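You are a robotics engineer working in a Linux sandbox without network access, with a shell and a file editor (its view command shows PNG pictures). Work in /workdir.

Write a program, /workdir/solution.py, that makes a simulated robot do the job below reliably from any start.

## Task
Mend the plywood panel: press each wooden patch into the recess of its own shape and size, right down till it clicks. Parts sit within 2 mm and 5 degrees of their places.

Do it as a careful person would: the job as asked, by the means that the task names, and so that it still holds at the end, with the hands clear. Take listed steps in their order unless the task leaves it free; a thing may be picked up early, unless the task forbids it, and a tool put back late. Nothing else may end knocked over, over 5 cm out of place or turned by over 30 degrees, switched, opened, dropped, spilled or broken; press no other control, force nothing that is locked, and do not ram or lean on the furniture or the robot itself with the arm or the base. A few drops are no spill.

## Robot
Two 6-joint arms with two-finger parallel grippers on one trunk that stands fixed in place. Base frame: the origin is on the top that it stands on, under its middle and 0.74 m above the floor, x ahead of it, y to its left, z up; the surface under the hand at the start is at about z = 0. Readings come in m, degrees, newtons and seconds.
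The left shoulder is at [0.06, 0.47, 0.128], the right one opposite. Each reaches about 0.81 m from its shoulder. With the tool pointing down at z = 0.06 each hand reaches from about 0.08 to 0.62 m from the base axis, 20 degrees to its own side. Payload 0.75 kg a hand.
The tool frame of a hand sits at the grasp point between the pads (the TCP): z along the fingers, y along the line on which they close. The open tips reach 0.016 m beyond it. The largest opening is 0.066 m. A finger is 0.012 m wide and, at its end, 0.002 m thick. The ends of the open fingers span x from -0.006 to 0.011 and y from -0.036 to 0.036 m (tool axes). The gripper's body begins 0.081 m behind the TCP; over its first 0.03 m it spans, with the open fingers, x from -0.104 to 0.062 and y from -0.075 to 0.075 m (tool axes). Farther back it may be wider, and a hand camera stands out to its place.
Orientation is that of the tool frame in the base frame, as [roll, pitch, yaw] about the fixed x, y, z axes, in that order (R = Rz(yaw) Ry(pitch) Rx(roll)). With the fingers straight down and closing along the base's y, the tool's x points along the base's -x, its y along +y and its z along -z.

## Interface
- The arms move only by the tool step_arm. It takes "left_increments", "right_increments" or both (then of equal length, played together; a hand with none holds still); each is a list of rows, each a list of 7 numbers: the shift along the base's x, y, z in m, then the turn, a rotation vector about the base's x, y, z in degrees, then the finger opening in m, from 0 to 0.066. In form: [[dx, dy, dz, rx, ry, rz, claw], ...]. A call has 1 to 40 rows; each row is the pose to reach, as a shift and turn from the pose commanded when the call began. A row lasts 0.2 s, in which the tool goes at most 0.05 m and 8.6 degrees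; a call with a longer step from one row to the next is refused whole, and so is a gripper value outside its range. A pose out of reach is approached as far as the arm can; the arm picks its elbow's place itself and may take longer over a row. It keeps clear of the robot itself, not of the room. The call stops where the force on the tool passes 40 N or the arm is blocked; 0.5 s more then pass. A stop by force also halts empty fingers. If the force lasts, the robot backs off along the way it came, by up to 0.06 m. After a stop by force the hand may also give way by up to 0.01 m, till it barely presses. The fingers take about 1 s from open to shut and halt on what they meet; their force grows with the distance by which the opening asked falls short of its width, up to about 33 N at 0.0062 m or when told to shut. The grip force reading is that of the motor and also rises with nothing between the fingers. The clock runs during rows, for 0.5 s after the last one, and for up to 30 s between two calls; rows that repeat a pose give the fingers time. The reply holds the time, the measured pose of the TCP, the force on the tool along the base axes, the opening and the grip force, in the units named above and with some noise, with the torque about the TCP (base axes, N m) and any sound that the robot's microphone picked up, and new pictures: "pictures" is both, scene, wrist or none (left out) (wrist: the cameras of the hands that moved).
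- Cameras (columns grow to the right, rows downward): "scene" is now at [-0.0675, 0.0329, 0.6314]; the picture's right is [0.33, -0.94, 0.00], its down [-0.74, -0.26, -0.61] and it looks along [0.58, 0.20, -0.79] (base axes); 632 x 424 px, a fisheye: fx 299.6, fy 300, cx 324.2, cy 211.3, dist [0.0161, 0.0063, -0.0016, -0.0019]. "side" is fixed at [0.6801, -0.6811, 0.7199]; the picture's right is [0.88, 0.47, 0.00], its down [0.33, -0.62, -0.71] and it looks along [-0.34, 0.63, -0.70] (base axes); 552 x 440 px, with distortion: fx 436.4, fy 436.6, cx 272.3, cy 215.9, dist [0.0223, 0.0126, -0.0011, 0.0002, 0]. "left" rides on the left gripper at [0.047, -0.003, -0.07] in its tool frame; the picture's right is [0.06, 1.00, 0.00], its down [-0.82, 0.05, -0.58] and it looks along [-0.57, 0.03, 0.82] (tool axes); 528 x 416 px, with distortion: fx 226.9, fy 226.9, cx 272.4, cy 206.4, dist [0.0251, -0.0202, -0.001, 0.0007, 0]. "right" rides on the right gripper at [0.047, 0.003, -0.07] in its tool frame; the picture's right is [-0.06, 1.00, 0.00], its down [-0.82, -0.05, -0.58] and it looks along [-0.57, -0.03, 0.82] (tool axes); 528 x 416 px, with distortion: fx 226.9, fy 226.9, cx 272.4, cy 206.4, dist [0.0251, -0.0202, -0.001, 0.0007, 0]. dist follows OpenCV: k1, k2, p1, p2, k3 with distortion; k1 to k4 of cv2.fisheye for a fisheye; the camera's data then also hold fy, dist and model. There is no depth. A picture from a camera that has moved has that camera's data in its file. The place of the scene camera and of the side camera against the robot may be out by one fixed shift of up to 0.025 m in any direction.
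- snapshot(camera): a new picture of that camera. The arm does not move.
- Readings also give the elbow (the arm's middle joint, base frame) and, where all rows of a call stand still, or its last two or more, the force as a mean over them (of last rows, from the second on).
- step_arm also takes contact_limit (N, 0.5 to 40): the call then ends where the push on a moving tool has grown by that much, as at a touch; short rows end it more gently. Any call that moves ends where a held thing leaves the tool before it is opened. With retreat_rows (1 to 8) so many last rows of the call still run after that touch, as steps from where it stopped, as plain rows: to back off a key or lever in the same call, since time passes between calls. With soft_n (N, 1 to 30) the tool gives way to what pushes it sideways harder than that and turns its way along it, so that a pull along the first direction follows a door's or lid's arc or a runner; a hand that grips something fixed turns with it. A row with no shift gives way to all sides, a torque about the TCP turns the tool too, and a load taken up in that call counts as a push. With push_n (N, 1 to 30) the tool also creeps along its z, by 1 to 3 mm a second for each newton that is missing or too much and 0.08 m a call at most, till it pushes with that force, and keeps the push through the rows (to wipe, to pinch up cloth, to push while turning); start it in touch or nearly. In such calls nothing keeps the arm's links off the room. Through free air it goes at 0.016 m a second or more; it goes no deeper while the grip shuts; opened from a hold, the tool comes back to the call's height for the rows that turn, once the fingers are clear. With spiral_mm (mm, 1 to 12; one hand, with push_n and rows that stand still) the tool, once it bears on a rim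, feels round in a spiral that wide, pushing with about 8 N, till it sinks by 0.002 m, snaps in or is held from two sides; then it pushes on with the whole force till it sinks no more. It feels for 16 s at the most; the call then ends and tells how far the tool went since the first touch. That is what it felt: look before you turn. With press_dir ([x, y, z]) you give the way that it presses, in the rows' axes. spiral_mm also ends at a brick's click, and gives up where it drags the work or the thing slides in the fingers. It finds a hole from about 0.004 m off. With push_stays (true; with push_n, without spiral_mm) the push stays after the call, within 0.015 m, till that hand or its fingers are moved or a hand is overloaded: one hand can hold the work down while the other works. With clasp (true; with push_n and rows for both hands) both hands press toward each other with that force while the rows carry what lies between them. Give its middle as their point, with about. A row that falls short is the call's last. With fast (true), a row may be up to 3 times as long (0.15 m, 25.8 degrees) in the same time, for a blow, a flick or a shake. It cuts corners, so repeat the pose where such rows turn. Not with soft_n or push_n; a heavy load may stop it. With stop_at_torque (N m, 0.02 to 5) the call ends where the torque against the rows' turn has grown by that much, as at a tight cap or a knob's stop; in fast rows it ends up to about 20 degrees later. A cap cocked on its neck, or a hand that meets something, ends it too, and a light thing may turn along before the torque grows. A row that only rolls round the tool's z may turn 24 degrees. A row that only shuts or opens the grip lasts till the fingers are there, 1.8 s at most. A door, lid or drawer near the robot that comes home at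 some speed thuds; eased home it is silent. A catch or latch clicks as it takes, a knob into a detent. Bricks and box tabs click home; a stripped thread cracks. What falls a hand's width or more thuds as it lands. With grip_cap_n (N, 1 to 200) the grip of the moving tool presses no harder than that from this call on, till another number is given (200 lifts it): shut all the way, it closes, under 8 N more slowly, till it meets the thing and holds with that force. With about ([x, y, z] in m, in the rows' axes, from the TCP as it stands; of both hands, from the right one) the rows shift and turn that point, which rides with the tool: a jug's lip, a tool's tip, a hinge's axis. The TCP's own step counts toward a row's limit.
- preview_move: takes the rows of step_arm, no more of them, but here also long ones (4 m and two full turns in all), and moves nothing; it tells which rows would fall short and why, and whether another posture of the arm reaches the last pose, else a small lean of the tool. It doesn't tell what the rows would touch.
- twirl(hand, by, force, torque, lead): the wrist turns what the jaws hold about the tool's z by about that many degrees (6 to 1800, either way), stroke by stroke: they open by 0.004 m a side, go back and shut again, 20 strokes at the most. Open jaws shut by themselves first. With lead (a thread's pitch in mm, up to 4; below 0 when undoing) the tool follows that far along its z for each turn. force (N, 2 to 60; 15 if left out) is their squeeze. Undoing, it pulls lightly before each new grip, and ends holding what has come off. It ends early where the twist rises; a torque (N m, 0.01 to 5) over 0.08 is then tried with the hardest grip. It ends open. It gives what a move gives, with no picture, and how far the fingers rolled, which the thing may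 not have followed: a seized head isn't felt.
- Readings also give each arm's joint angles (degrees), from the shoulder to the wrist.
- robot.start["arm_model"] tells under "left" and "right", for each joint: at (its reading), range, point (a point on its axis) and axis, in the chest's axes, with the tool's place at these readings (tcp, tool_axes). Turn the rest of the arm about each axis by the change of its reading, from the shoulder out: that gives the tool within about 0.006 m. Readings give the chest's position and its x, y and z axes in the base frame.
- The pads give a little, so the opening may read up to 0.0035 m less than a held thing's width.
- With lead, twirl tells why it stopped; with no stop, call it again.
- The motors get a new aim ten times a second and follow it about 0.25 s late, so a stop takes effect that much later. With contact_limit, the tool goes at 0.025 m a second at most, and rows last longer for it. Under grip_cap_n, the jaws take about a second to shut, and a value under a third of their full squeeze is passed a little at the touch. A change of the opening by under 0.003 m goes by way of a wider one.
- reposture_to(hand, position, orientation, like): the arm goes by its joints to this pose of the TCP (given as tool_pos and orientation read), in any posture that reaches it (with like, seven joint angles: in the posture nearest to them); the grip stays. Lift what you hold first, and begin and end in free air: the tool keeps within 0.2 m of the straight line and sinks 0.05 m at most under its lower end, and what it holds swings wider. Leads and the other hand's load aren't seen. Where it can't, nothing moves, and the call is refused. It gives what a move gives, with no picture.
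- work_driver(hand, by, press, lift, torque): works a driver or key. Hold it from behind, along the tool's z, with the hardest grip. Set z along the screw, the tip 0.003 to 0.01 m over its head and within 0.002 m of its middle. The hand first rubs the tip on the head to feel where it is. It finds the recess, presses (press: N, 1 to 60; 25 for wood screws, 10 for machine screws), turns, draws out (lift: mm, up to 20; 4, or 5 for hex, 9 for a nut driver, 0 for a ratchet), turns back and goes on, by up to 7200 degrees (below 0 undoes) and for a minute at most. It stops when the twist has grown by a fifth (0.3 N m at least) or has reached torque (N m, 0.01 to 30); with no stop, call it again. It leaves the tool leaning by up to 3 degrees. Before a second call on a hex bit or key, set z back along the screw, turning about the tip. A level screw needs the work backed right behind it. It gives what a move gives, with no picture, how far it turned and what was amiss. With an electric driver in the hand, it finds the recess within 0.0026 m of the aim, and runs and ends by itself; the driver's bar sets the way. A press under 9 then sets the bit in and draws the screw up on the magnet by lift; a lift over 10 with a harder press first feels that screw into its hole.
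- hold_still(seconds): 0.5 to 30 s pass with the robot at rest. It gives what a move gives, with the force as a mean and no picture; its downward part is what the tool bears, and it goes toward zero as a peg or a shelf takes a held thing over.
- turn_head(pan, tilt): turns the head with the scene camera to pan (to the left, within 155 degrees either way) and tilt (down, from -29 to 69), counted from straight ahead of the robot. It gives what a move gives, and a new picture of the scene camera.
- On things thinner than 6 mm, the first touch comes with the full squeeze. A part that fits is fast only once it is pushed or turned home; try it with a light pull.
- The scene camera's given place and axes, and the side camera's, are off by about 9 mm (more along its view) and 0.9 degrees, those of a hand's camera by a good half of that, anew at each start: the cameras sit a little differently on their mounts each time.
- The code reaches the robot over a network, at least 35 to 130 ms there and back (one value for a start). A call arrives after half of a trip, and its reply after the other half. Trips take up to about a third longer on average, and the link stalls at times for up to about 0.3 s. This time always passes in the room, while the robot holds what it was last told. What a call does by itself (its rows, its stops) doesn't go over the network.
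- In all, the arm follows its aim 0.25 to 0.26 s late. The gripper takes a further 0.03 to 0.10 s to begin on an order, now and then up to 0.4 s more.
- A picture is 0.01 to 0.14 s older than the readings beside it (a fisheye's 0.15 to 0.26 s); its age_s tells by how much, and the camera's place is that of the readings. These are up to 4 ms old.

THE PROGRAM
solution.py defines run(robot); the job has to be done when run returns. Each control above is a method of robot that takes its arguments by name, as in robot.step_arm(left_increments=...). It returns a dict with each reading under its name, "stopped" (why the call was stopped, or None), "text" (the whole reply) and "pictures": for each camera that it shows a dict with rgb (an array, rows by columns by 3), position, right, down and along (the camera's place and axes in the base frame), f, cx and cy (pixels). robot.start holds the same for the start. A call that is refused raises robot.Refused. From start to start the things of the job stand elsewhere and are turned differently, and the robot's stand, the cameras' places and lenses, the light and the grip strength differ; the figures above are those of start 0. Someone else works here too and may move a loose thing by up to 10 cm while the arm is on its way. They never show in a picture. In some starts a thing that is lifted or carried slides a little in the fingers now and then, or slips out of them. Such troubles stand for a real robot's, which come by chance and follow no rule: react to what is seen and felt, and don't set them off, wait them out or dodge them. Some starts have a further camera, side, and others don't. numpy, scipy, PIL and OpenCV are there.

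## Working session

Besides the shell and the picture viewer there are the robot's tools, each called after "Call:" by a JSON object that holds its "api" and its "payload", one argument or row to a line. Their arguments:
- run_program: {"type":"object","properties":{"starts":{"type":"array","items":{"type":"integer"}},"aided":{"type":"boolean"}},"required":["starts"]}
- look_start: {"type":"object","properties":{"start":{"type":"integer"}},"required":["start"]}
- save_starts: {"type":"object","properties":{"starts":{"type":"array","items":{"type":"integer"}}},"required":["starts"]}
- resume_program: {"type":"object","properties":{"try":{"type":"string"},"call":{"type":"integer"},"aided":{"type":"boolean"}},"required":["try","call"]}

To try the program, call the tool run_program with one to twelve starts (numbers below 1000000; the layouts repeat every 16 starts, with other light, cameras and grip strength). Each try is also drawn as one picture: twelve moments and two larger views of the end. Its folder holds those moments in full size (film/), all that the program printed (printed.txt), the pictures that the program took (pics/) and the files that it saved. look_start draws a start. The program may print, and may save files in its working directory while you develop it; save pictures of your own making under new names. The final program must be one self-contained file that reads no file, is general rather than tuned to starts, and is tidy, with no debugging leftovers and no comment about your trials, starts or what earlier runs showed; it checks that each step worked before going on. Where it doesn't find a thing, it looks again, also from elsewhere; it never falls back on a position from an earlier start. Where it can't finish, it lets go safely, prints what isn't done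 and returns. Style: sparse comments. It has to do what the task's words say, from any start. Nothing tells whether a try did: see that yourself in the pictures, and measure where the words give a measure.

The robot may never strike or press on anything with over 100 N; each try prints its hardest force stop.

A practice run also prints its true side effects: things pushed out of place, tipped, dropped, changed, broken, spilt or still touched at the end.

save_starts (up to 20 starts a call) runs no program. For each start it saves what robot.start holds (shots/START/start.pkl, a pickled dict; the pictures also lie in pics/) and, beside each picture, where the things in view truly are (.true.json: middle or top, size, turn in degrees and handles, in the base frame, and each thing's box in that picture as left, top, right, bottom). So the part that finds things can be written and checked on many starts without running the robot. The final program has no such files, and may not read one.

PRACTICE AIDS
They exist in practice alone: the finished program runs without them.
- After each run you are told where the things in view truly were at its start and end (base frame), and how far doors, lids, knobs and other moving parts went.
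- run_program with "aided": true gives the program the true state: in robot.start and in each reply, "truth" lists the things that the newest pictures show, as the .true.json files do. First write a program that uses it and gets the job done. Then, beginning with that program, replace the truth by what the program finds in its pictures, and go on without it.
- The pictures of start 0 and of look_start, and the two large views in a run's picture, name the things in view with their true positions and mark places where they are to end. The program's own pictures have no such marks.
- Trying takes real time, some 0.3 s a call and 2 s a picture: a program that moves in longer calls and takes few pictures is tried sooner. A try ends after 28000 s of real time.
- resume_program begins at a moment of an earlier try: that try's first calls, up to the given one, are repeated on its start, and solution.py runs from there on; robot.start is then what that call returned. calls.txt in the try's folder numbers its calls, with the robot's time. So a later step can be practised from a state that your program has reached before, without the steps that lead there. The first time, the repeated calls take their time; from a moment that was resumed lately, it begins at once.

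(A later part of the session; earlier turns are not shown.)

```bash
cd /workdir/dev; ls; wc -l src/*; python3 story.py 020 | head -150
```

```text
M.npy
a1.py
a2.py
a3.py
a4.py
a5.py
a6.py
a7.py
a8.py
a9.py
b1.py
b2.py
b3.py
b4.py
b5.py
ba0.py
ba1.py
brief.sh
c1.py
c2.py
c3.py
c4.py
c5.py
c6.py
c7.py
cal0.py
cams.pkl
cams2.pkl
e1.py
ed.py
ev.py
fr0.py
fr1.py
geo0.py
head.py
kin0.py
lay2.py
lib.py
mk.sh
sag.py
sag2.py
sh1.py
sh2.py
src
src_v1
src_v2
src_v3
src_v4
src_v5
src_v6
story.py
t_close.py
t_col.py
t_edge.py
t_fing.py
t_log.py
t_off.py
t_panel.py
t_patch.py
t_z.py
util.py
wrap.py
wrap2.py
wrap3.py
x1.py
x2.py
x3.py
  198 src/a_base.py
   96 src/b_view.py
  157 src/c_panel.py
  180 src/d_patch.py
  282 src/e_arm.py
  137 src/f_plan.py
  384 src/g_job.py
 1434 total
start64 large boat |58 rest |82 in CLICK |495 DROP(z21 t0) T0.58/z24/t0(z20 t0) !POP |511 !AGAIN CLICK
start64 large round |112 rest |132 CLICK |556 !AGAIN in
start64 small boat |153 CLICK |524 !AGAIN in
start64 tiny boat |173 DROP(z10 t90) |193 T0.62/z16/t86(z10 t90) rest |246 CLICK |533 !AGAIN in
start64 medium round |272 rest |293 CLICK |511 DROP(z21 t0) |564 !AGAIN CLICK
start64 large butterfly |318 rest |338 !it slipped out of the  |355 CLICK |542 !AGAIN in
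start64 small butterfly |384 rest |407 CLICK |548 !AGAIN in
start64 medium boat |431 chg0 rest |459 CLICK !POP |516 !AGAIN in
start67 small boat |34 DROP(z8 t0) |51 in CLICK |509 !AGAIN in
start67 large butterfly |87 rest |108 miss CLICK |492 DROP |523 !AGAIN CLICK
start67 small round |137 !the fingers are not ro |149 CLICK
start67 medium boat |170 rest |197 CLICK |501 !AGAIN in
start67 tiny boat |219 DROP(z8 t180) |238 rest |261 in CLICK |481 DROP(z21 t180) !POP |517 !AGAIN CLICK
start67 large boat |293 rest |315 in CLICK |492 !AGAIN in
start67 small butterfly |416 DROP(z19 t31) |435 chg1 T0.69/z21/t34(z19 t31)(z19 t31) CLICK T0.64/z20/t0 !POP
start71 small boat |34 CLICK |458 !AGAIN in
start71 large butterfly |53 rest |74 CLICK |471 !AGAIN in
start71 large boat |95 rest |116 CLICK |442 !AGAIN in
start71 medium boat |140 rest !the held thing left th |154 rest |178 CLICK |451 !AGAIN in
start71 small round |203 DROP(z26 t0) |222 chg1 CLICK
start71 tiny boat |247 rest |270 in CLICK |427 DROP(z21 t0) T0.63/z20/t0(z20 t0) !POP |466 !AGAIN CLICK
start71 large round |320 rest |342 in CLICK |442 DROP(z22 t3) |485 !AGAIN CLICK
start71 small butterfly |371 rest |393 CLICK !POP |478 !AGAIN in
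start79 large butterfly |198 rest !the held thing left th |216 CLICK
start79 medium boat |332 rest |352 CLICK T0.78/z19/t32(z20 t0) T0.86/z20/t22(z20 t0) T0.85/z19/t61(z20 t0) T0.87/z18/t24(z20 t0) T0.80/z19/t60(z20 t0)
start86 small round |34 !the fingers are not ro |50 T0.57/z7/t0(z8 t0) !no hand can get at it |535 chg1 !it is nowhere to be se |966 chg1 !it is nowhere to be se |996 chg1 !it is nowhere to be se |1027 chg1 T0.34/z19/t0(z8 t0) !it is not where it was |1039 chg1 !it is nowhere to be se |1069 chg1 !it is nowhere to be se |1100 chg1 !no hand can get at it |1111 chg1 !it is nowhere to be se |1141 chg1 !it is nowhere to be se |1172 chg1 !it is nowhere to be se
start86 small boat |612 !a pose is out of reach |628 CLICK
start86 medium boat |747 !the force on the tool  |757 rest |780 in CLICK
start86 medium round |856 DROP(z26 t0) |870 chg2 T0.51/z49/t54(z26 t0) T0.55/z13/t86(z26 t0) T0.43/z15/t82(z26 t0) !it is not where it was |890 chg2 CLICK
start90 tiny boat |79 DROP(z8 t0) |96 rest |116 CLICK |475 DROP(z26 t0) |497 !AGAIN miss |503 T0.58/z38/t13(z26 t0) T0.75/z27/t39(z26 t0)(z26 t0) T0.90/z25/t0(z26 t0)(z26 t0) !it does not stay in on |523 CLICK
start90 small boat |137 CLICK |489 !AGAIN in
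start90 large butterfly |158 rest |180 miss CLICK
start90 large boat |209 rest |229 CLICK |461 DROP(z21 t0) !POP |475 !AGAIN CLICK
start90 medium boat |299 DROP(z8 t0) |321 rest |346 CLICK |481 !AGAIN in
start90 small round |412 T0.07/z25/t0(z8 t0) !it is not where it was |420 chg0 CLICK !POP
start93 medium round |34 in CLICK |559 DROP(z21 t0) !POP |639 !AGAIN CLICK
start93 tiny boat |64 rest |89 in !POP CLICK |594 !AGAIN in
start93 large boat |124 DROP(z30 t11) |141 T0.42/z26/t0(z30 t11) !it is not where it was |149 chg1 T0.45/z26/t0(z30 t11) !it is nowhere to be se |496 T0.69/z26/t0(z30 t6) T0.56/z31/t8(z30 t6) rest |525 CLICK !POP |570 !AGAIN in
start93 large butterfly |210 rest |234 CLICK |601 !AGAIN in
start93 small boat |258 CLICK |587 !AGAIN in
start93 small butterfly |279 rest |300 !the fingers are not ro |314 T0.20/z26/t0(z8 t0) !it is not where it was |324 miss !POP CLICK |607 !AGAIN miss |613 !POP CLICK
start93 medium boat |357 rest |376 CLICK |570 DROP(z21 t0) |581 !AGAIN CLICK
start93 large round |402 DROP(z26 t0) |417 chg1 rest |445 !the force on the tool  rest |478 CLICK |632 !AGAIN in
start96 small round |34 DROP(z8 t0) |51 CLICK
start96 medium boat |75 rest |96 CLICK |471 !AGAIN in
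start96 small boat |119 CLICK |479 !AGAIN in
start96 tiny boat |138 rest |158 in CLICK |488 !AGAIN in
start96 large boat |185 DROP(z8 t0) |202 rest |222 CLICK |463 !AGAIN in
start96 large round |243 DROP(z26 t0) |259 CLICK |510 !AGAIN in
start96 medium round |277 rest |297 CLICK |463 DROP(z26 t0) |516 !AGAIN miss |524 !the force on the tool  |534 CLICK
start96 large butterfly |317 DROP(z30 t7) |333 chg1 T0.69/z31/t9(z30 t7)(z30 t7) rest |359 CLICK |446 DROP(z20 t0) T0.67/z23/t0(z20 t0) !POP |496 !AGAIN in
start96 small butterfly |385 rest |408 CLICK T0.64/z26/t0(z20 t0) |502 !AGAIN in
```

```bash
cd /workdir/dev; cat src/a_base.py src/e_arm.py
```

```text
"""Mend the plywood panel: press every patch into its own recess till it clicks.

The panel is the measuring standard: its edges and recesses place the head camera and
calibrate both arms. Places are in metres, with the table top at z = 0.
"""
from copy import copy
from dataclasses import dataclass
from functools import lru_cache
from itertools import product

import cv2
import numpy as np
from scipy.optimize import linear_sum_assignment
from scipy.spatial import cKDTree
from scipy.spatial.transform import Rotation

PANEL_SIZE = (0.46, 0.24)
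PANEL_TOP = 0.018
THICKNESS = 0.015
RECESS_DEPTH = 0.006
CHAMFER = 0.001
RIM_GAP = 0.0011
TABLE_MIDDLE, TABLE_EXTENT = (0.37, 0.0), (0.42, 0.64)
TIP_REACH = 0.016
PAD_OFFSET = 0.003
WIDE_OPEN = 0.066
RELEASE = 0.018
HOVER = 0.07
CARRY_HEIGHT = 0.05
CELL = 0.002
GLARE = 0.4  # pixels by which a bright face spreads over its dark border
UP = np.array([0.0, 0.0, 1.0])
DEG = np.pi / 180
ON_EDGE = 55 * DEG


# ---------------------------------------------------------------- geometry

def turn(vector):
    return cv2.Rodrigues(np.array(vector, float))[0]


def turn_vector(matrix):
    return Rotation.from_matrix(matrix[:3, :3]).as_rotvec()


def frame(position=(0, 0, 0), vector=(0, 0, 0)):
    pose = np.eye(4)
    pose[:3, :3], pose[:3, 3] = turn(vector), position
    return pose


def flat(x, y, z, yaw=0.0):
    return frame((x, y, z), (0, 0, yaw))


def raised(pose, height):
    return frame(UP * height) @ pose


def nudged(pose, change):
    """The pose shifted by change[:3] and turned about its own origin by change[3:6]."""
    moved = pose.copy()
    moved[:3, :3] = turn(change[3:6]) @ pose[:3, :3]
    moved[:3, 3] += change[:3]
    return moved


def difference(goal, pose):
    return np.r_[goal[:3, 3] - pose[:3, 3], turn_vector(goal[:3, :3] @ pose[:3, :3].T)]


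def carry(pose, points):
    return points @ pose[:3, :3].T + pose[:3, 3]


def local(pose, points):
    return (points - pose[:3, 3]) @ pose[:3, :3]


def yaw_of(pose):
    return np.arctan2(pose[1, 0], pose[0, 0])


def bearing(vector):
    return np.arctan2(vector[1], vector[0])


def heading(angle):
    return np.array([np.cos(angle), np.sin(angle)])


def tilt_of(pose):
    return np.arccos(min(abs(pose[2, 2]), 1))


def wrapped(angle, period=2 * np.pi):
    return (angle + period / 2) % period - period / 2


def unit(vectors):
    return vectors / (np.linalg.norm(vectors, axis=-1, keepdims=True) + 1e-12)


def at_height(points, z):
    return np.concatenate([points, np.full(points.shape[:-1] + (1,), z)], -1)


def robust_fit(errors, start, spread, scale, rounds=3):
    """Gauss-Newton with Cauchy weights and a zero-mean prior; gives values and information."""
    values, spread = np.array(start, float), np.array(spread, float)
    for _ in range(rounds):
        now = errors(values)
        slope = np.array([errors(values + step) - now for step in np.diag(spread * 1e-3)]).T * 1e3
        weight = 1 / (scale ** 2 + now ** 2)
        information = slope.T @ (slope * weight[:, None])
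        pull = slope.T @ (weight * now) + values / spread
        values = values - spread * np.linalg.solve(information + np.eye(len(values)), pull)
    return values, information / np.outer(spread, spread)


@dataclass(frozen=True)
class Shape:
    name: str
    kind: str
    length: float
    width: float

    def corners(self):
        """The outline, counter-clockwise, with the long axis along x."""
        a, b = self.length / 2, self.width / 2
        if self.kind == "round":
            half = a * heading(np.arange(16) * np.pi / 16).T
        elif self.kind == "boat":
            radius = (a * a + b * b) / (2 * b)
            arc = np.arcsin(a / radius) * np.linspace(1, -1, 7)[:-1]
            half = np.c_[radius * np.sin(arc), radius * np.cos(arc) - radius + b]
        elif self.kind == "butterfly":
            half = np.array([[a, -b], [a, b], [0, b / 2]])
        else:
            half = np.array([[a, -b], [a, b]])
        return np.r_[half, -half]

    @lru_cache(maxsize=None)
    def rim(self, count):
        """About so many points along the outline, with their outward normals."""
        corners = self.corners()
        sides = np.roll(corners, -1, 0) - corners
        lengths = np.linalg.norm(sides, axis=1)
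        shares = np.maximum(1, np.round(count * lengths / lengths.sum())).astype(int)
        along = np.concatenate([(np.arange(n) + 1) / (n + 1) for n in shares])
        sides = np.repeat(sides, shares, 0)
        points = np.repeat(corners, shares, 0) + sides * along[:, None]
        return at_height(points, 0.0), at_height(unit(sides[:, ::-1] * [1, -1]), 0.0)

    def body(self, pose):
        return carry(pose, np.vstack([at_height(self.corners(), z * THICKNESS) for z in (-0.5, 0.5)]))

    def gap(self, pose, points):
        """The least distance of these points from the outline, seen from above; negative inside."""
        shadow = np.float32(self.body(pose)[:, :2] * 1000)
        outline = cv2.convexHull(shadow) if tilt_of(pose) > 10 * DEG else shadow[:len(shadow) // 2]
        return min((-cv2.pointPolygonTest(outline, spot, True) / 1000
                    for spot in (points[:, :2] * 1000).tolist()), default=1.0)

    def girth(self):
        """The opening of fingers that hold it squarely across its middle."""
        return self.width / 2 + 0.003 if self.kind == "butterfly" else self.width - 0.0013

    def moments(self):
        return blob_moments(self.corners())[2]


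BOARD = Shape("panel", "rectangle", *PANEL_SIZE)
CLEAT = Shape("cleat", "rectangle", 0.07, 0.02)
CLEAT_POSES = [flat(x, y, -0.012) for x in (-0.149, 0.149) for y in (-0.13, 0.13)]
CLEAT_POSES += [flat(x, 0, -0.012, np.pi / 2) for x in (-0.24, 0.24)]
SHAPES = (
    Shape("large boat", "boat", 0.096, 0.038),
    Shape("medium boat", "boat", 0.079, 0.032),
    Shape("small boat", "boat", 0.063, 0.026),
    Shape("tiny boat", "boat", 0.048, 0.021),
    Shape("large butterfly", "butterfly", 0.074, 0.040),
    Shape("small butterfly", "butterfly", 0.054, 0.030),
    Shape("large round", "round", 0.040, 0.040),
    Shape("medium round", "round", 0.030, 0.030),
    Shape("small round", "round", 0.020, 0.020),
)


def blob_moments(polygon):
    """Centre, direction of the long axis, and the spreads along and across it."""
    m = cv2.moments(np.float32(polygon * 1000))
    spreads, axes = np.linalg.eigh(np.array([[m["mu20"], m["mu11"]], [m["mu11"], m["mu02"]]]))
    centre = np.array([m["m10"], m["m01"]]) / m["m00"]
    return centre / 1000, bearing(axes[:, 1]), np.sqrt(abs(spreads[::-1]) / m["m00"]) / 1000


# ---------------------------------------------------------------- the arms

class Setback(Exception):
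    """A step did not work."""


def hand_pose(position, yaw, lean=0.0):
    """Fingertip pose whose camera looks toward yaw; the tips lean that way by lean."""
    return flat(*position, yaw) @ frame(vector=(0, np.pi - lean, 0))


def backed(tip, distance):
    return tip @ frame(-UP * distance)


class Arm:
    """One arm. Poses are those of the middle of its fingertips, in the panel's world."""

    JOINTS = [0, 1, 3, 4, 5, 6]
    PLAY = np.array([0.15, 0.05, 0.4, 0.15, 0.22, 0.2]) * DEG
    SHOULDER_DRAG = 5.0 * DEG  # per metre of reach, when lifting
    # Calibration: joint zeros, then shift and turn of the camera's mount and of the arm's foot.
    SPREAD = np.r_[[3 * DEG] * 6, [0.006] * 3, [0.6 * DEG] * 3,
                   0.03, 0.03, 0.001, 0.2 * DEG, 0.2 * DEG, DEG]
    FINGER = np.array([[7, 0, 0], [-6, 0, 0], [7, 3, 0], [20, 3, -60], [20, 50, -60],
                       [-11, 0, -90], [-11, 100, -80]]) / 1000

    def __init__(self, robot, side, listener):
        self.robot, self.side, self.listener, start = robot, side, listener, robot.start
        model = start["arm_model"][side]
        chest = frame(start["chest position"], turn_vector(np.array(start["chest axes"]).T))
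        self.zero = np.radians(model["at"])[self.JOINTS]
        self.limits = np.radians(model["range"])[self.JOINTS]
        self.axes = unit(np.array(model["axis"])[self.JOINTS]) @ chest[:3, :3].T
        self.pivots = carry(chest, np.array(model["point"])[self.JOINTS])
        self.tool = chest @ frame(model["tcp"], turn_vector(np.array(model["tool_axes"]).T))
        self.wrist = local(self.tool, self.pivots[4])
        self.span = np.linalg.norm(self.pivots[[1, 4]] - self.pivots[2], axis=1).sum()
        self.calibration = np.zeros(len(self.SPREAD))
        self.sightings = []
        self.claw = WIDE_OPEN
        self.read(start)
        self.goal, self.lead = self.angles, np.mean(self.play(self.angles), 0)
        picture = start["pictures"].get(side) or robot.snapshot(camera=side)["pictures"][side]
        self.given_mount = np.linalg.inv(self.tip()) @ View(picture).pose

    def chain(self, angles):
        """The uncalibrated tool pose at these joint angles, and its Jacobian."""
        pose, axes, pivots = np.eye(4), [], []
        for axis, pivot, angle in zip(self.axes, self.pivots, angles - self.zero):
            axes.append(pose[:3, :3] @ axis)
            pivots.append(carry(pose, pivot))
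            link = frame(vector=axis * angle)
            link[:3, 3] = pivot - link[:3, :3] @ pivot
            pose = pose @ link
        pose = pose @ self.tool
        return pose, np.c_[np.cross(axes, pose[:3, 3] - pivots), axes].T

    def invert(self, pose, angles):
        for _ in range(20):
            reached, jacobian = self.chain(angles)
            miss = difference(pose, reached)
            if abs(miss).max() < 1e-5:
                return angles
            step = np.linalg.solve(jacobian.T @ jacobian + 1e-7 * np.eye(6), jacobian.T @ miss)
            angles = angles + step / max(1, abs(step).max() / 0.5)
        return None

    def foot(self, calibration=None):
        calibration = self.calibration if calibration is None else calibration
        return nudged(frame(self.pivots[0]), calibration[12:]) @ frame(-self.pivots[0])

    def mount(self, calibration=None):
        calibration = self.calibration if calibration is None else calibration
        return nudged(self.given_mount, calibration[6:12])

    def tip(self, angles=None, calibration=None):
        calibration = self.calibration if calibration is None else calibration
        tool = self.chain((self.angles if angles is None else angles) + calibration[:6])[0]
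        return self.foot(calibration) @ tool @ frame(UP * TIP_REACH)

    @property
    def shoulder(self):
        return carry(self.foot(), self.pivots[1])[:2]

    @property
    def holding(self):
        return self.claw == 0 and self.opening > 0.008

    def reach(self, spots):
        return np.linalg.norm(spots - self.shoulder, axis=-1)

    def solve(self, tip, seed=None):
        """Joint readings that put the fingertips at this pose; None if there are none."""
        pose = np.linalg.inv(self.foot()) @ tip @ frame(-UP * TIP_REACH)
        wrist = carry(pose, self.wrist)
        if np.linalg.norm(wrist - self.pivots[1]) > self.span:
            return None
        if seed is None:
            swing = wrapped(bearing(wrist - self.pivots[0]) - bearing(self.pivots[4] - self.pivots[0]))
            seed = np.r_[self.zero[0] + swing * self.axes[0, 2], np.radians([20, 80, 0, 80, 0])]
            seed[5] = yaw_of(np.linalg.inv(self.chain(seed)[0]) @ pose) * (self.axes[5] @ self.tool[:3, 2])
        angles = self.invert(pose, seed)
        return None if angles is None else angles - self.calibration[:6]

    def posture(self, tip, bend=28 * DEG, spare=0.0):
        """Like solve, but only where the elbow stays bent and no joint comes near its limit."""
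        angles = self.solve(tip)
        if angles is None:
            return None
        room = np.minimum(angles - self.limits[:, 0], self.limits[:, 1] - angles) - np.radians([5, 3, 5, 5, 5, 10])
        return angles if min(room.min(), angles[2] - bend, angles[4] - 12 * DEG) > spare else None

    def pointing_at(self, point):
        """An easy fingertip pose at this point: upright nearby, and leaning to reach far."""
        lean = np.clip(4.5 * (self.reach(point[:2]) - 0.55), 0, 0.8)
        return hand_pose(point + UP * 0.0065 * np.sin(lean), bearing(point[:2] - self.shoulder), lean)

    def hovers_over(self, tip):
        miss = difference(backed(tip, HOVER), self.tip())
        return np.linalg.norm(miss[:3]) < 0.02 and np.linalg.norm(miss[3:]) < 0.4

    def can_come_down_to(self, tip):
        height, spare = (0.025, -2 * DEG) if self.hovers_over(tip) else (HOVER, 0)
        return all(self.posture(pose, spare=spare) is not None for pose in (tip, backed(tip, height)))

    def learn(self, angles, camera, information):
        """Add a measured camera pose and fit the calibration anew."""
        scatter = 4 * np.linalg.inv(information + 100 * np.eye(6))
        scatter += np.diag([0.0003] * 3 + [0.07 * DEG] * 3) ** 2
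        self.sightings.append((angles, camera, np.linalg.cholesky(np.linalg.inv(scatter)).T))

        def errors(values):
            mount = self.mount(values)
            return np.concatenate([weight @ difference(self.tip(joints, values) @ mount, seen)
                                   for joints, seen, weight in self.sightings])

        for scale in (30, 1.5):
            self.calibration = robust_fit(errors, self.calibration, self.SPREAD * scale / 1.5, scale, 2)[0]

    def read(self, reply):
        self.reply = reply
        angles = np.radians(reply[self.side + "_joint angles"])[self.JOINTS]
        attitude = Rotation.from_euler("xyz", reply[self.side + "_orientation"], degrees=True)
        finer = self.invert(frame(reply[self.side + "_tool_pos"], attitude.as_rotvec()), angles)
        self.angles = angles if finer is None else (angles + finer) / 2
        self.opening, self.push = reply[self.side + "_opening"], reply[self.side + "_force"][2]

    def look(self):
        self.step([[0] * 6 + [self.claw]], pictures="wrist")
        view = View(self.reply["pictures"][self.side])
        view.pose = self.tip() @ self.mount()
        finger = self.FINGER + [0, self.opening / 2, 0]
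        return view.without([carry(self.tip(), finger * [1, side, 1]) for side in (1, -1)])

    def step(self, rows, **options):
        """Send rows, with halfway rows put in where one would be too long."""
        sent, last = [], np.r_[np.zeros(6), self.claw]
        for row in np.array(rows, float):
            stride = np.linalg.norm((row - last)[:6].reshape(2, 3), axis=1) / [0.049, 8.5]
            sent += np.linspace(last, row, int(stride.max()) + 2)[1:].tolist()
            last = row
        self.read(self.robot.step_arm(**{self.side + "_increments": sent[:40]}, **options))
        self.listener(str(self.reply.get("heard")))

    def play(self, angles):
        """How far each joint's aim must lead it to drive it backward and forward."""
        lever = np.linalg.norm((carry(self.chain(angles)[0], self.wrist) - self.pivots[1])[:2])
        backward = -self.PLAY.copy()
        backward[1] = -self.SHOULDER_DRAG * lever
        return backward, self.PLAY

    def aims(self, path):
        """What the motors must aim at for the joints to pass through these angles."""
        lead, aims = self.lead, []
        for last, angles in zip([self.goal] + path, path):
            backward, forward = self.play(angles)
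            lead = np.where(abs(angles - last) > 0.04 * DEG, np.where(angles > last, forward, backward), lead)
            aims.append(angles + lead)
        return aims

    def rows(self, aims):
        origin = self.chain(self.goal + self.lead)[0]
        shifts = [difference(self.chain(aim)[0], origin) for aim in aims]
        return [np.r_[shift[:3], shift[3:] / DEG, self.claw].tolist() for shift in shifts]

    def follow(self, path, pressing=False):
        """Run through joint angles. When pressing, the goal stays beyond what stops the hand."""
        for first in range(0, len(path), 26):
            part = path[first:first + 26]
            aims = self.aims(part + part[-1:])
            self.step(self.rows(aims))
            if self.reply["stopped"]:
                self.goal, self.lead = self.angles, np.zeros(6)
                raise Setback(self.reply["stopped"])
            self.goal = part[-1] if pressing else self.angles
            lead = aims[-1] - self.goal
            # Near full reach a slight error in length bends the elbow a lot, and its neighbours by half that.
            lead[[1, 4]] += (lead[2] - np.clip(lead[2], -0.6 * DEG, 0.6 * DEG)) / 2
            self.lead = np.clip(lead, *self.play(self.goal))

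    def relax(self):
        """Stay in place and let the push die away, without starting to pull."""
        self.step(self.rows([self.angles + self.lead]))
        self.goal = self.angles

    def route(self, start, goal, pace):
        """Joint angles row by row from start to goal, with the tips on a flat arch."""
        first, last = self.tip(start)[:3, 3], self.tip(goal)[:3, 3]
        arch = min(0.05 * np.linalg.norm((last - first)[:2]), 0.012)
        shares, points, poses = np.linspace(0, 1, 2 + int(abs(goal - start).max() / 0.1)), [], []
        for share in shares:
            angles = start + share * (goal - start)
            pose = self.tip(angles)
            pose[2, 3] = first[2] + share * (last[2] - first[2]) + 2 * arch * np.sqrt(share * (1 - share))
            level = self.solve(pose, angles)
            points.append(angles if level is None else level)
            poses.append(self.tip(points[-1]))
        steps = np.array([difference(b, a) for a, b in zip(poses, poses[1:])]).reshape(-1, 2, 3)
        rows = np.r_[0, np.cumsum((np.linalg.norm(steps, axis=2) / [pace, 6 * DEG]).max(1) + 1e-9)]
        times = np.linspace(0, rows[-1], int(rows[-1]) + 2)[1:]
        return list(np.array([np.interp(times, rows, joint) for joint in np.transpose(points)]).T)

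    def path(self, tips, pace):
        path = [self.goal]
        for tip in tips:
            angles = self.solve(tip)
            if angles is None:
                raise Setback("a pose is out of reach")
            path += self.route(path[-1], angles, pace)
        return path[1:]

    def go(self, *tips, pace=0.025, pressing=False):
        self.follow(self.path(tips, pace), pressing)

    def withdraw(self, distance):
        """Back out along the fingers and up to carrying height, keeping within reach."""
        tips = [backed(self.tip(), 0.015), backed(self.tip(), distance)]
        tips[1][2, 3] = max(tips[1][2, 3], CARRY_HEIGHT)
        for tip, _ in product(tips, range(12)):
            if self.reach(tip[:2, 3]) > 0.45 and self.posture(tip, 20 * DEG) is None:
                tip[:2, 3] += 0.004 * unit(self.shoulder - tip[:2, 3])
        self.go(*tips, pace=0.012)

    def clears_robot(self, tip):
        """Whether the hand can come in to this pose without meeting its own foot or the trunk."""
        if self.reach(tip[:2, 3]) > 0.25 and np.linalg.norm(tip[:2, 3] - self.foot()[:2, 3]) > 0.2:
            return True
        nearer = frame([*(0.003 * unit(self.shoulder - tip[:2, 3])), 0]) @ tip
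        path = self.path([backed(tip, HOVER)], 0.05)[::-3][::-1]
        path += self.route(path[-1], self.solve(nearer), 0.008)
        preview = self.robot.preview_move(**{self.side + "_increments": self.rows(self.aims(path))})
        return self.side + " hand would fall short" not in preview

    def settle(self, tip, across, height):
        """Work the tips onto a nearby pose, using the wrist for the last millimetres."""
        for leeway in np.linspace(1, 1.8, 9):
            now = self.tip()
            miss = difference(tip, now)
            sideways = np.linalg.norm(miss[:2])
            if (np.r_[sideways, abs(miss[2:])] < leeway * np.r_[across, height, 0.025, 0.025, 20 * across]).all():
                return True
            if sideways > 0.003 or abs(miss[2]) > 0.005 or abs(miss[3:5]).max() > 1.5 * DEG:
                joints, goals = list(range(6)), list(range(6))
            elif abs(miss[2]) > leeway * height:
                joints, goals = [1, 3, 4, 5], [0, 1, 2, 5]
            else:
                joints, goals = [3, 4, 5], [0, 1, 5]
            slope = np.array([difference(self.tip(self.angles + 1e-4 * one), now) for one in np.eye(6)]).T * 1e4
            change = np.zeros(6)
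            change[joints] = np.linalg.solve(slope[np.ix_(goals, joints)], miss[goals])
            self.follow(self.route(self.angles, self.angles + change, 0.01))
        return False

    def grip(self, opening):
        """Move the fingers, easing the shoulder's pull so that the hand does not creep up meanwhile."""
        self.claw, lead = opening, self.lead.copy()
        lead[1] = max(lead[1], 0.6 * self.play(self.goal)[0][1])
        self.step(self.rows([self.goal + lead]))
        self.lead = lead
```

```bash
cd /workdir/dev; cat src/f_plan.py
```

```text
# ---------------------------------------------------------------- choosing poses

LEANS = np.radians([0, 10, -10, 20, -20, 30, -30, 38, -36, 46])
FINGER_END = np.array([[x, y * (0.003 + 0.4 * z), -z] for z in (0, 0.007, 0.015, 0.025, 0.04)
                       for x in (-0.0065, 0, 0.007 + 0.2 * z) for y in (0, 1)])
GRIPPER_BODY = np.array([[x, y * half, -0.097] for x, half in ((0.062, 0.075), (-0.104, 0.03)) for y in (-1, 0, 1)])


def hand_points(tip, opening):
    fingers = [(FINGER_END + [0, opening / 2, 0]) * [1, side, 1] for side in (1, -1)]
    return carry(tip, np.vstack(fingers + [GRIPPER_BODY]))


def grasp_pose(yaw, lean, lift=0.0):
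    """Fingertips round a patch's middle, in its axes; a steep hand leaves the part that sinks in free."""
    height = (RECESS_DEPTH + 0.002 if abs(lean) < 25 * DEG else 0.004) + 0.0065 * abs(np.sin(lean)) + lift
    ahead = (THICKNESS - height) / 2 * np.tan(lean) + PAD_OFFSET * np.cos(lean)
    return hand_pose([*(ahead * heading(yaw)), height - THICKNESS / 2], yaw, lean)


def levelled(shape, pose):
    """An upright frame in a tilted patch, whose y axis is the best line to pinch it along."""
    by_face = shape.kind == "round" or tilt_of(pose) > ON_EDGE
    return flat(*pose[:3, 3], bearing(pose[:3, 2]) + np.pi / 2 * (tilt_of(pose) > ON_EDGE) if by_face else yaw_of(pose))


def toppled(shape, pose):
    """Where a patch on edge comes to lie, seen from itself, if it is let go halfway over."""
    halfway = frame((0, 0, 0.3 * shape.width + 0.003), (52 * DEG, 0, 0))
    return levelled(shape, pose) @ np.linalg.inv(halfway)


class Bench:
    """What lies where, and the hand poses that suit it. A grip is a patch's pose in the hand."""

    def __init__(self, panel, arms):
        self.panel, self.arms = panel, arms
        self.loose = {}
        self.failed_spots, self.failed_grasps = [], []

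    def owner(self, shape):
        return min(self.arms, key=lambda arm: arm.reach(self.panel.seat(shape)[:2, 3]))

    def mark(self, shape, fast):
        """Record that a patch is in its recess, and whether it is fast there."""
        if fast:
            self.panel.filled.add(shape)
            self.loose.pop(shape, None)
        else:
            self.panel.filled.discard(shape)
            self.loose[shape] = self.panel.seat(shape)

    def patches(self):
        return [(shape, self.panel.seat(shape)) for shape in self.panel.filled] + list(self.loose.items())

    def clearance(self, points):
        """How far these points stay from the sides of the panel, its cleats and the patches."""
        things = self.patches() + [(CLEAT, self.panel.pose @ pose) for pose in CLEAT_POSES]
        gaps = [shape.gap(pose, points[points[:, 2] < shape.body(pose)[:, 2].max() + 0.003])
                for shape, pose in things if np.linalg.norm(points[0] - pose[:3, 3]) < 0.2]
        return min(gaps + [BOARD.gap(self.panel.pose, points[points[:, 2] < PANEL_TOP + 0.002])])

    def seating(self, arm, shape, grip, bend=30 * DEG):
        """The pose in which this arm best lays the held patch into its recess, or None."""
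        if arm is not self.owner(shape):
            bend += 12 * DEG
        options = []
        for angle in np.arange(0, 360, 20 if shape.kind == "round" else 180):
            seat = self.panel.seat(shape) @ flat(0, 0, 0, angle * DEG)
            angles = arm.posture(raised(seat @ np.linalg.inv(grip), 0.02), bend)
            if angles is not None:
                options.append((abs(angles[5]) + 3 * abs(angles[3]) + 8 * max(45 * DEG - angles[2], 0), seat))
        return min(options, key=lambda option: option[0])[1] if options else None

    def hands(self, shape):
        """The arms, in the order in which they should try for a loose patch."""
        spot, owner = self.loose[shape][:2, 3], self.owner(shape)
        return sorted(self.arms, key=lambda arm: (max(arm.reach(spot), 0.56), arm is not owner))

    def grasps(self, arm, shape):
        """Fingertip poses for a loose patch, with their costs: square and upright is best."""
        patch = self.loose[shape]
        outward, reach = bearing(patch[:2, 3] - arm.shoulder), arm.reach(patch[:2, 3])
        bases = [(patch, 0)] if tilt_of(patch) < ON_EDGE else []
        if tilt_of(patch) > 3 * DEG:
            bases.append((levelled(shape, patch), 4))
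        for (base, penalty), lean in product(bases, LEANS):
            grip = np.linalg.inv(grasp_pose(0, lean))
            direct = abs(lean) < 25 * DEG and self.seating(arm, shape, grip, 42 * DEG) is not None
            for yaw, lift in product(np.arange(0, 360, 10) * DEG, (0, 0.0025)):
                skew = 0 if shape.kind == "round" and base is patch else abs(wrapped(yaw, np.pi))
                swivel = wrapped(yaw_of(base) + yaw - outward)
                cramped = 0.15 + 0.045 * (abs(np.sin(swivel)) + np.sin(lean) * np.cos(swivel)) - reach
                cost = (abs(lean) + 1.5 * skew + 0.05 * abs(swivel)) / (10 * DEG) + 400 * (max(cramped, 0) + 2 * lift)
                if skew > DEG or not direct:
                    cost += 3 if arm is self.owner(shape) else 1.5
                tip = base @ grasp_pose(yaw, lean, lift)
                cost += sum(3 / (1 + np.sum(((tip - other) * [5, 5, 5, 80]) ** 2)) for other in self.failed_grasps)
                yield cost + penalty, tip

    def grasp(self, shape):
        """The arm, fingertip pose and opening with which to take a loose patch."""
        openings = np.arange(WIDE_OPEN, shape.girth() + 0.004, -0.004)[::-1]
        for arm in self.hands(shape):
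            for _, tip in sorted(self.grasps(arm, shape), key=lambda option: option[0]):
                if not arm.can_come_down_to(tip):
                    continue
                hands = [hand_points(tip, opening) for opening in openings]
                room = [min(self.clearance(points), 0.008) * (points[:, 2].min() > 0.002) for points in hands]
                if max(room) > 0.002 and arm.clears_robot(tip):
                    return arm, tip, openings[np.argmax(room)]
        del self.loose[shape]
        raise Setback("no hand can get at it")

    def resting(self, arm, shape, grip, clutter):
        """A free place on the table for the held patch, as handy as can be for its owner."""
        owner, here = self.owner(shape), arm.tip()[:2, 3]
        spots = np.array(list(product(np.arange(0.07, 0.62, 0.015), np.arange(-0.5, 0.5, 0.02))))
        spots = spots[(self.panel.distance(spots) > shape.width / 2 + 0.027) & (arm.reach(spots) > 0.22)]
        taken = [clutter, *self.failed_spots] + [other.body(pose)[:, :2] for other, pose in self.loose.items()]
        spots = spots[cKDTree(np.vstack(taken)).query(spots)[0] > shape.length / 2 + 0.025]
        trunk = np.linalg.norm(spots - arm.foot()[:2, 3], axis=1)
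        costs = (np.maximum(abs(owner.reach(spots) - 0.37) - 0.13, 0) + np.maximum(arm.reach(spots) - 0.52, 0)
                 + 2 * np.maximum(0.135 - trunk, 0) + 0.3 * np.maximum(0.07 - self.panel.distance(spots), 0)
                 + 0.05 * np.linalg.norm(spots - here, axis=1))
        for spot in spots[np.argsort(costs)]:
            for angle in np.radians([0, 180, 20, 160, -20, 200]):
                pose = flat(*spot, THICKNESS / 2, bearing(spot - arm.shoulder) + angle)
                tip = pose @ np.linalg.inv(grip)
                if (arm.posture(tip, 36 * DEG) is not None and arm.posture(backed(tip, HOVER)) is not None
                        and self.clearance(shape.body(raised(pose, 0.003))) > 0.012
                        and self.clearance(hand_points(raised(tip, 0.005), arm.opening + RELEASE)) > 0.003
                        and arm.clears_robot(tip)):
                    return pose
        raise Setback("there is no free place for it")
```

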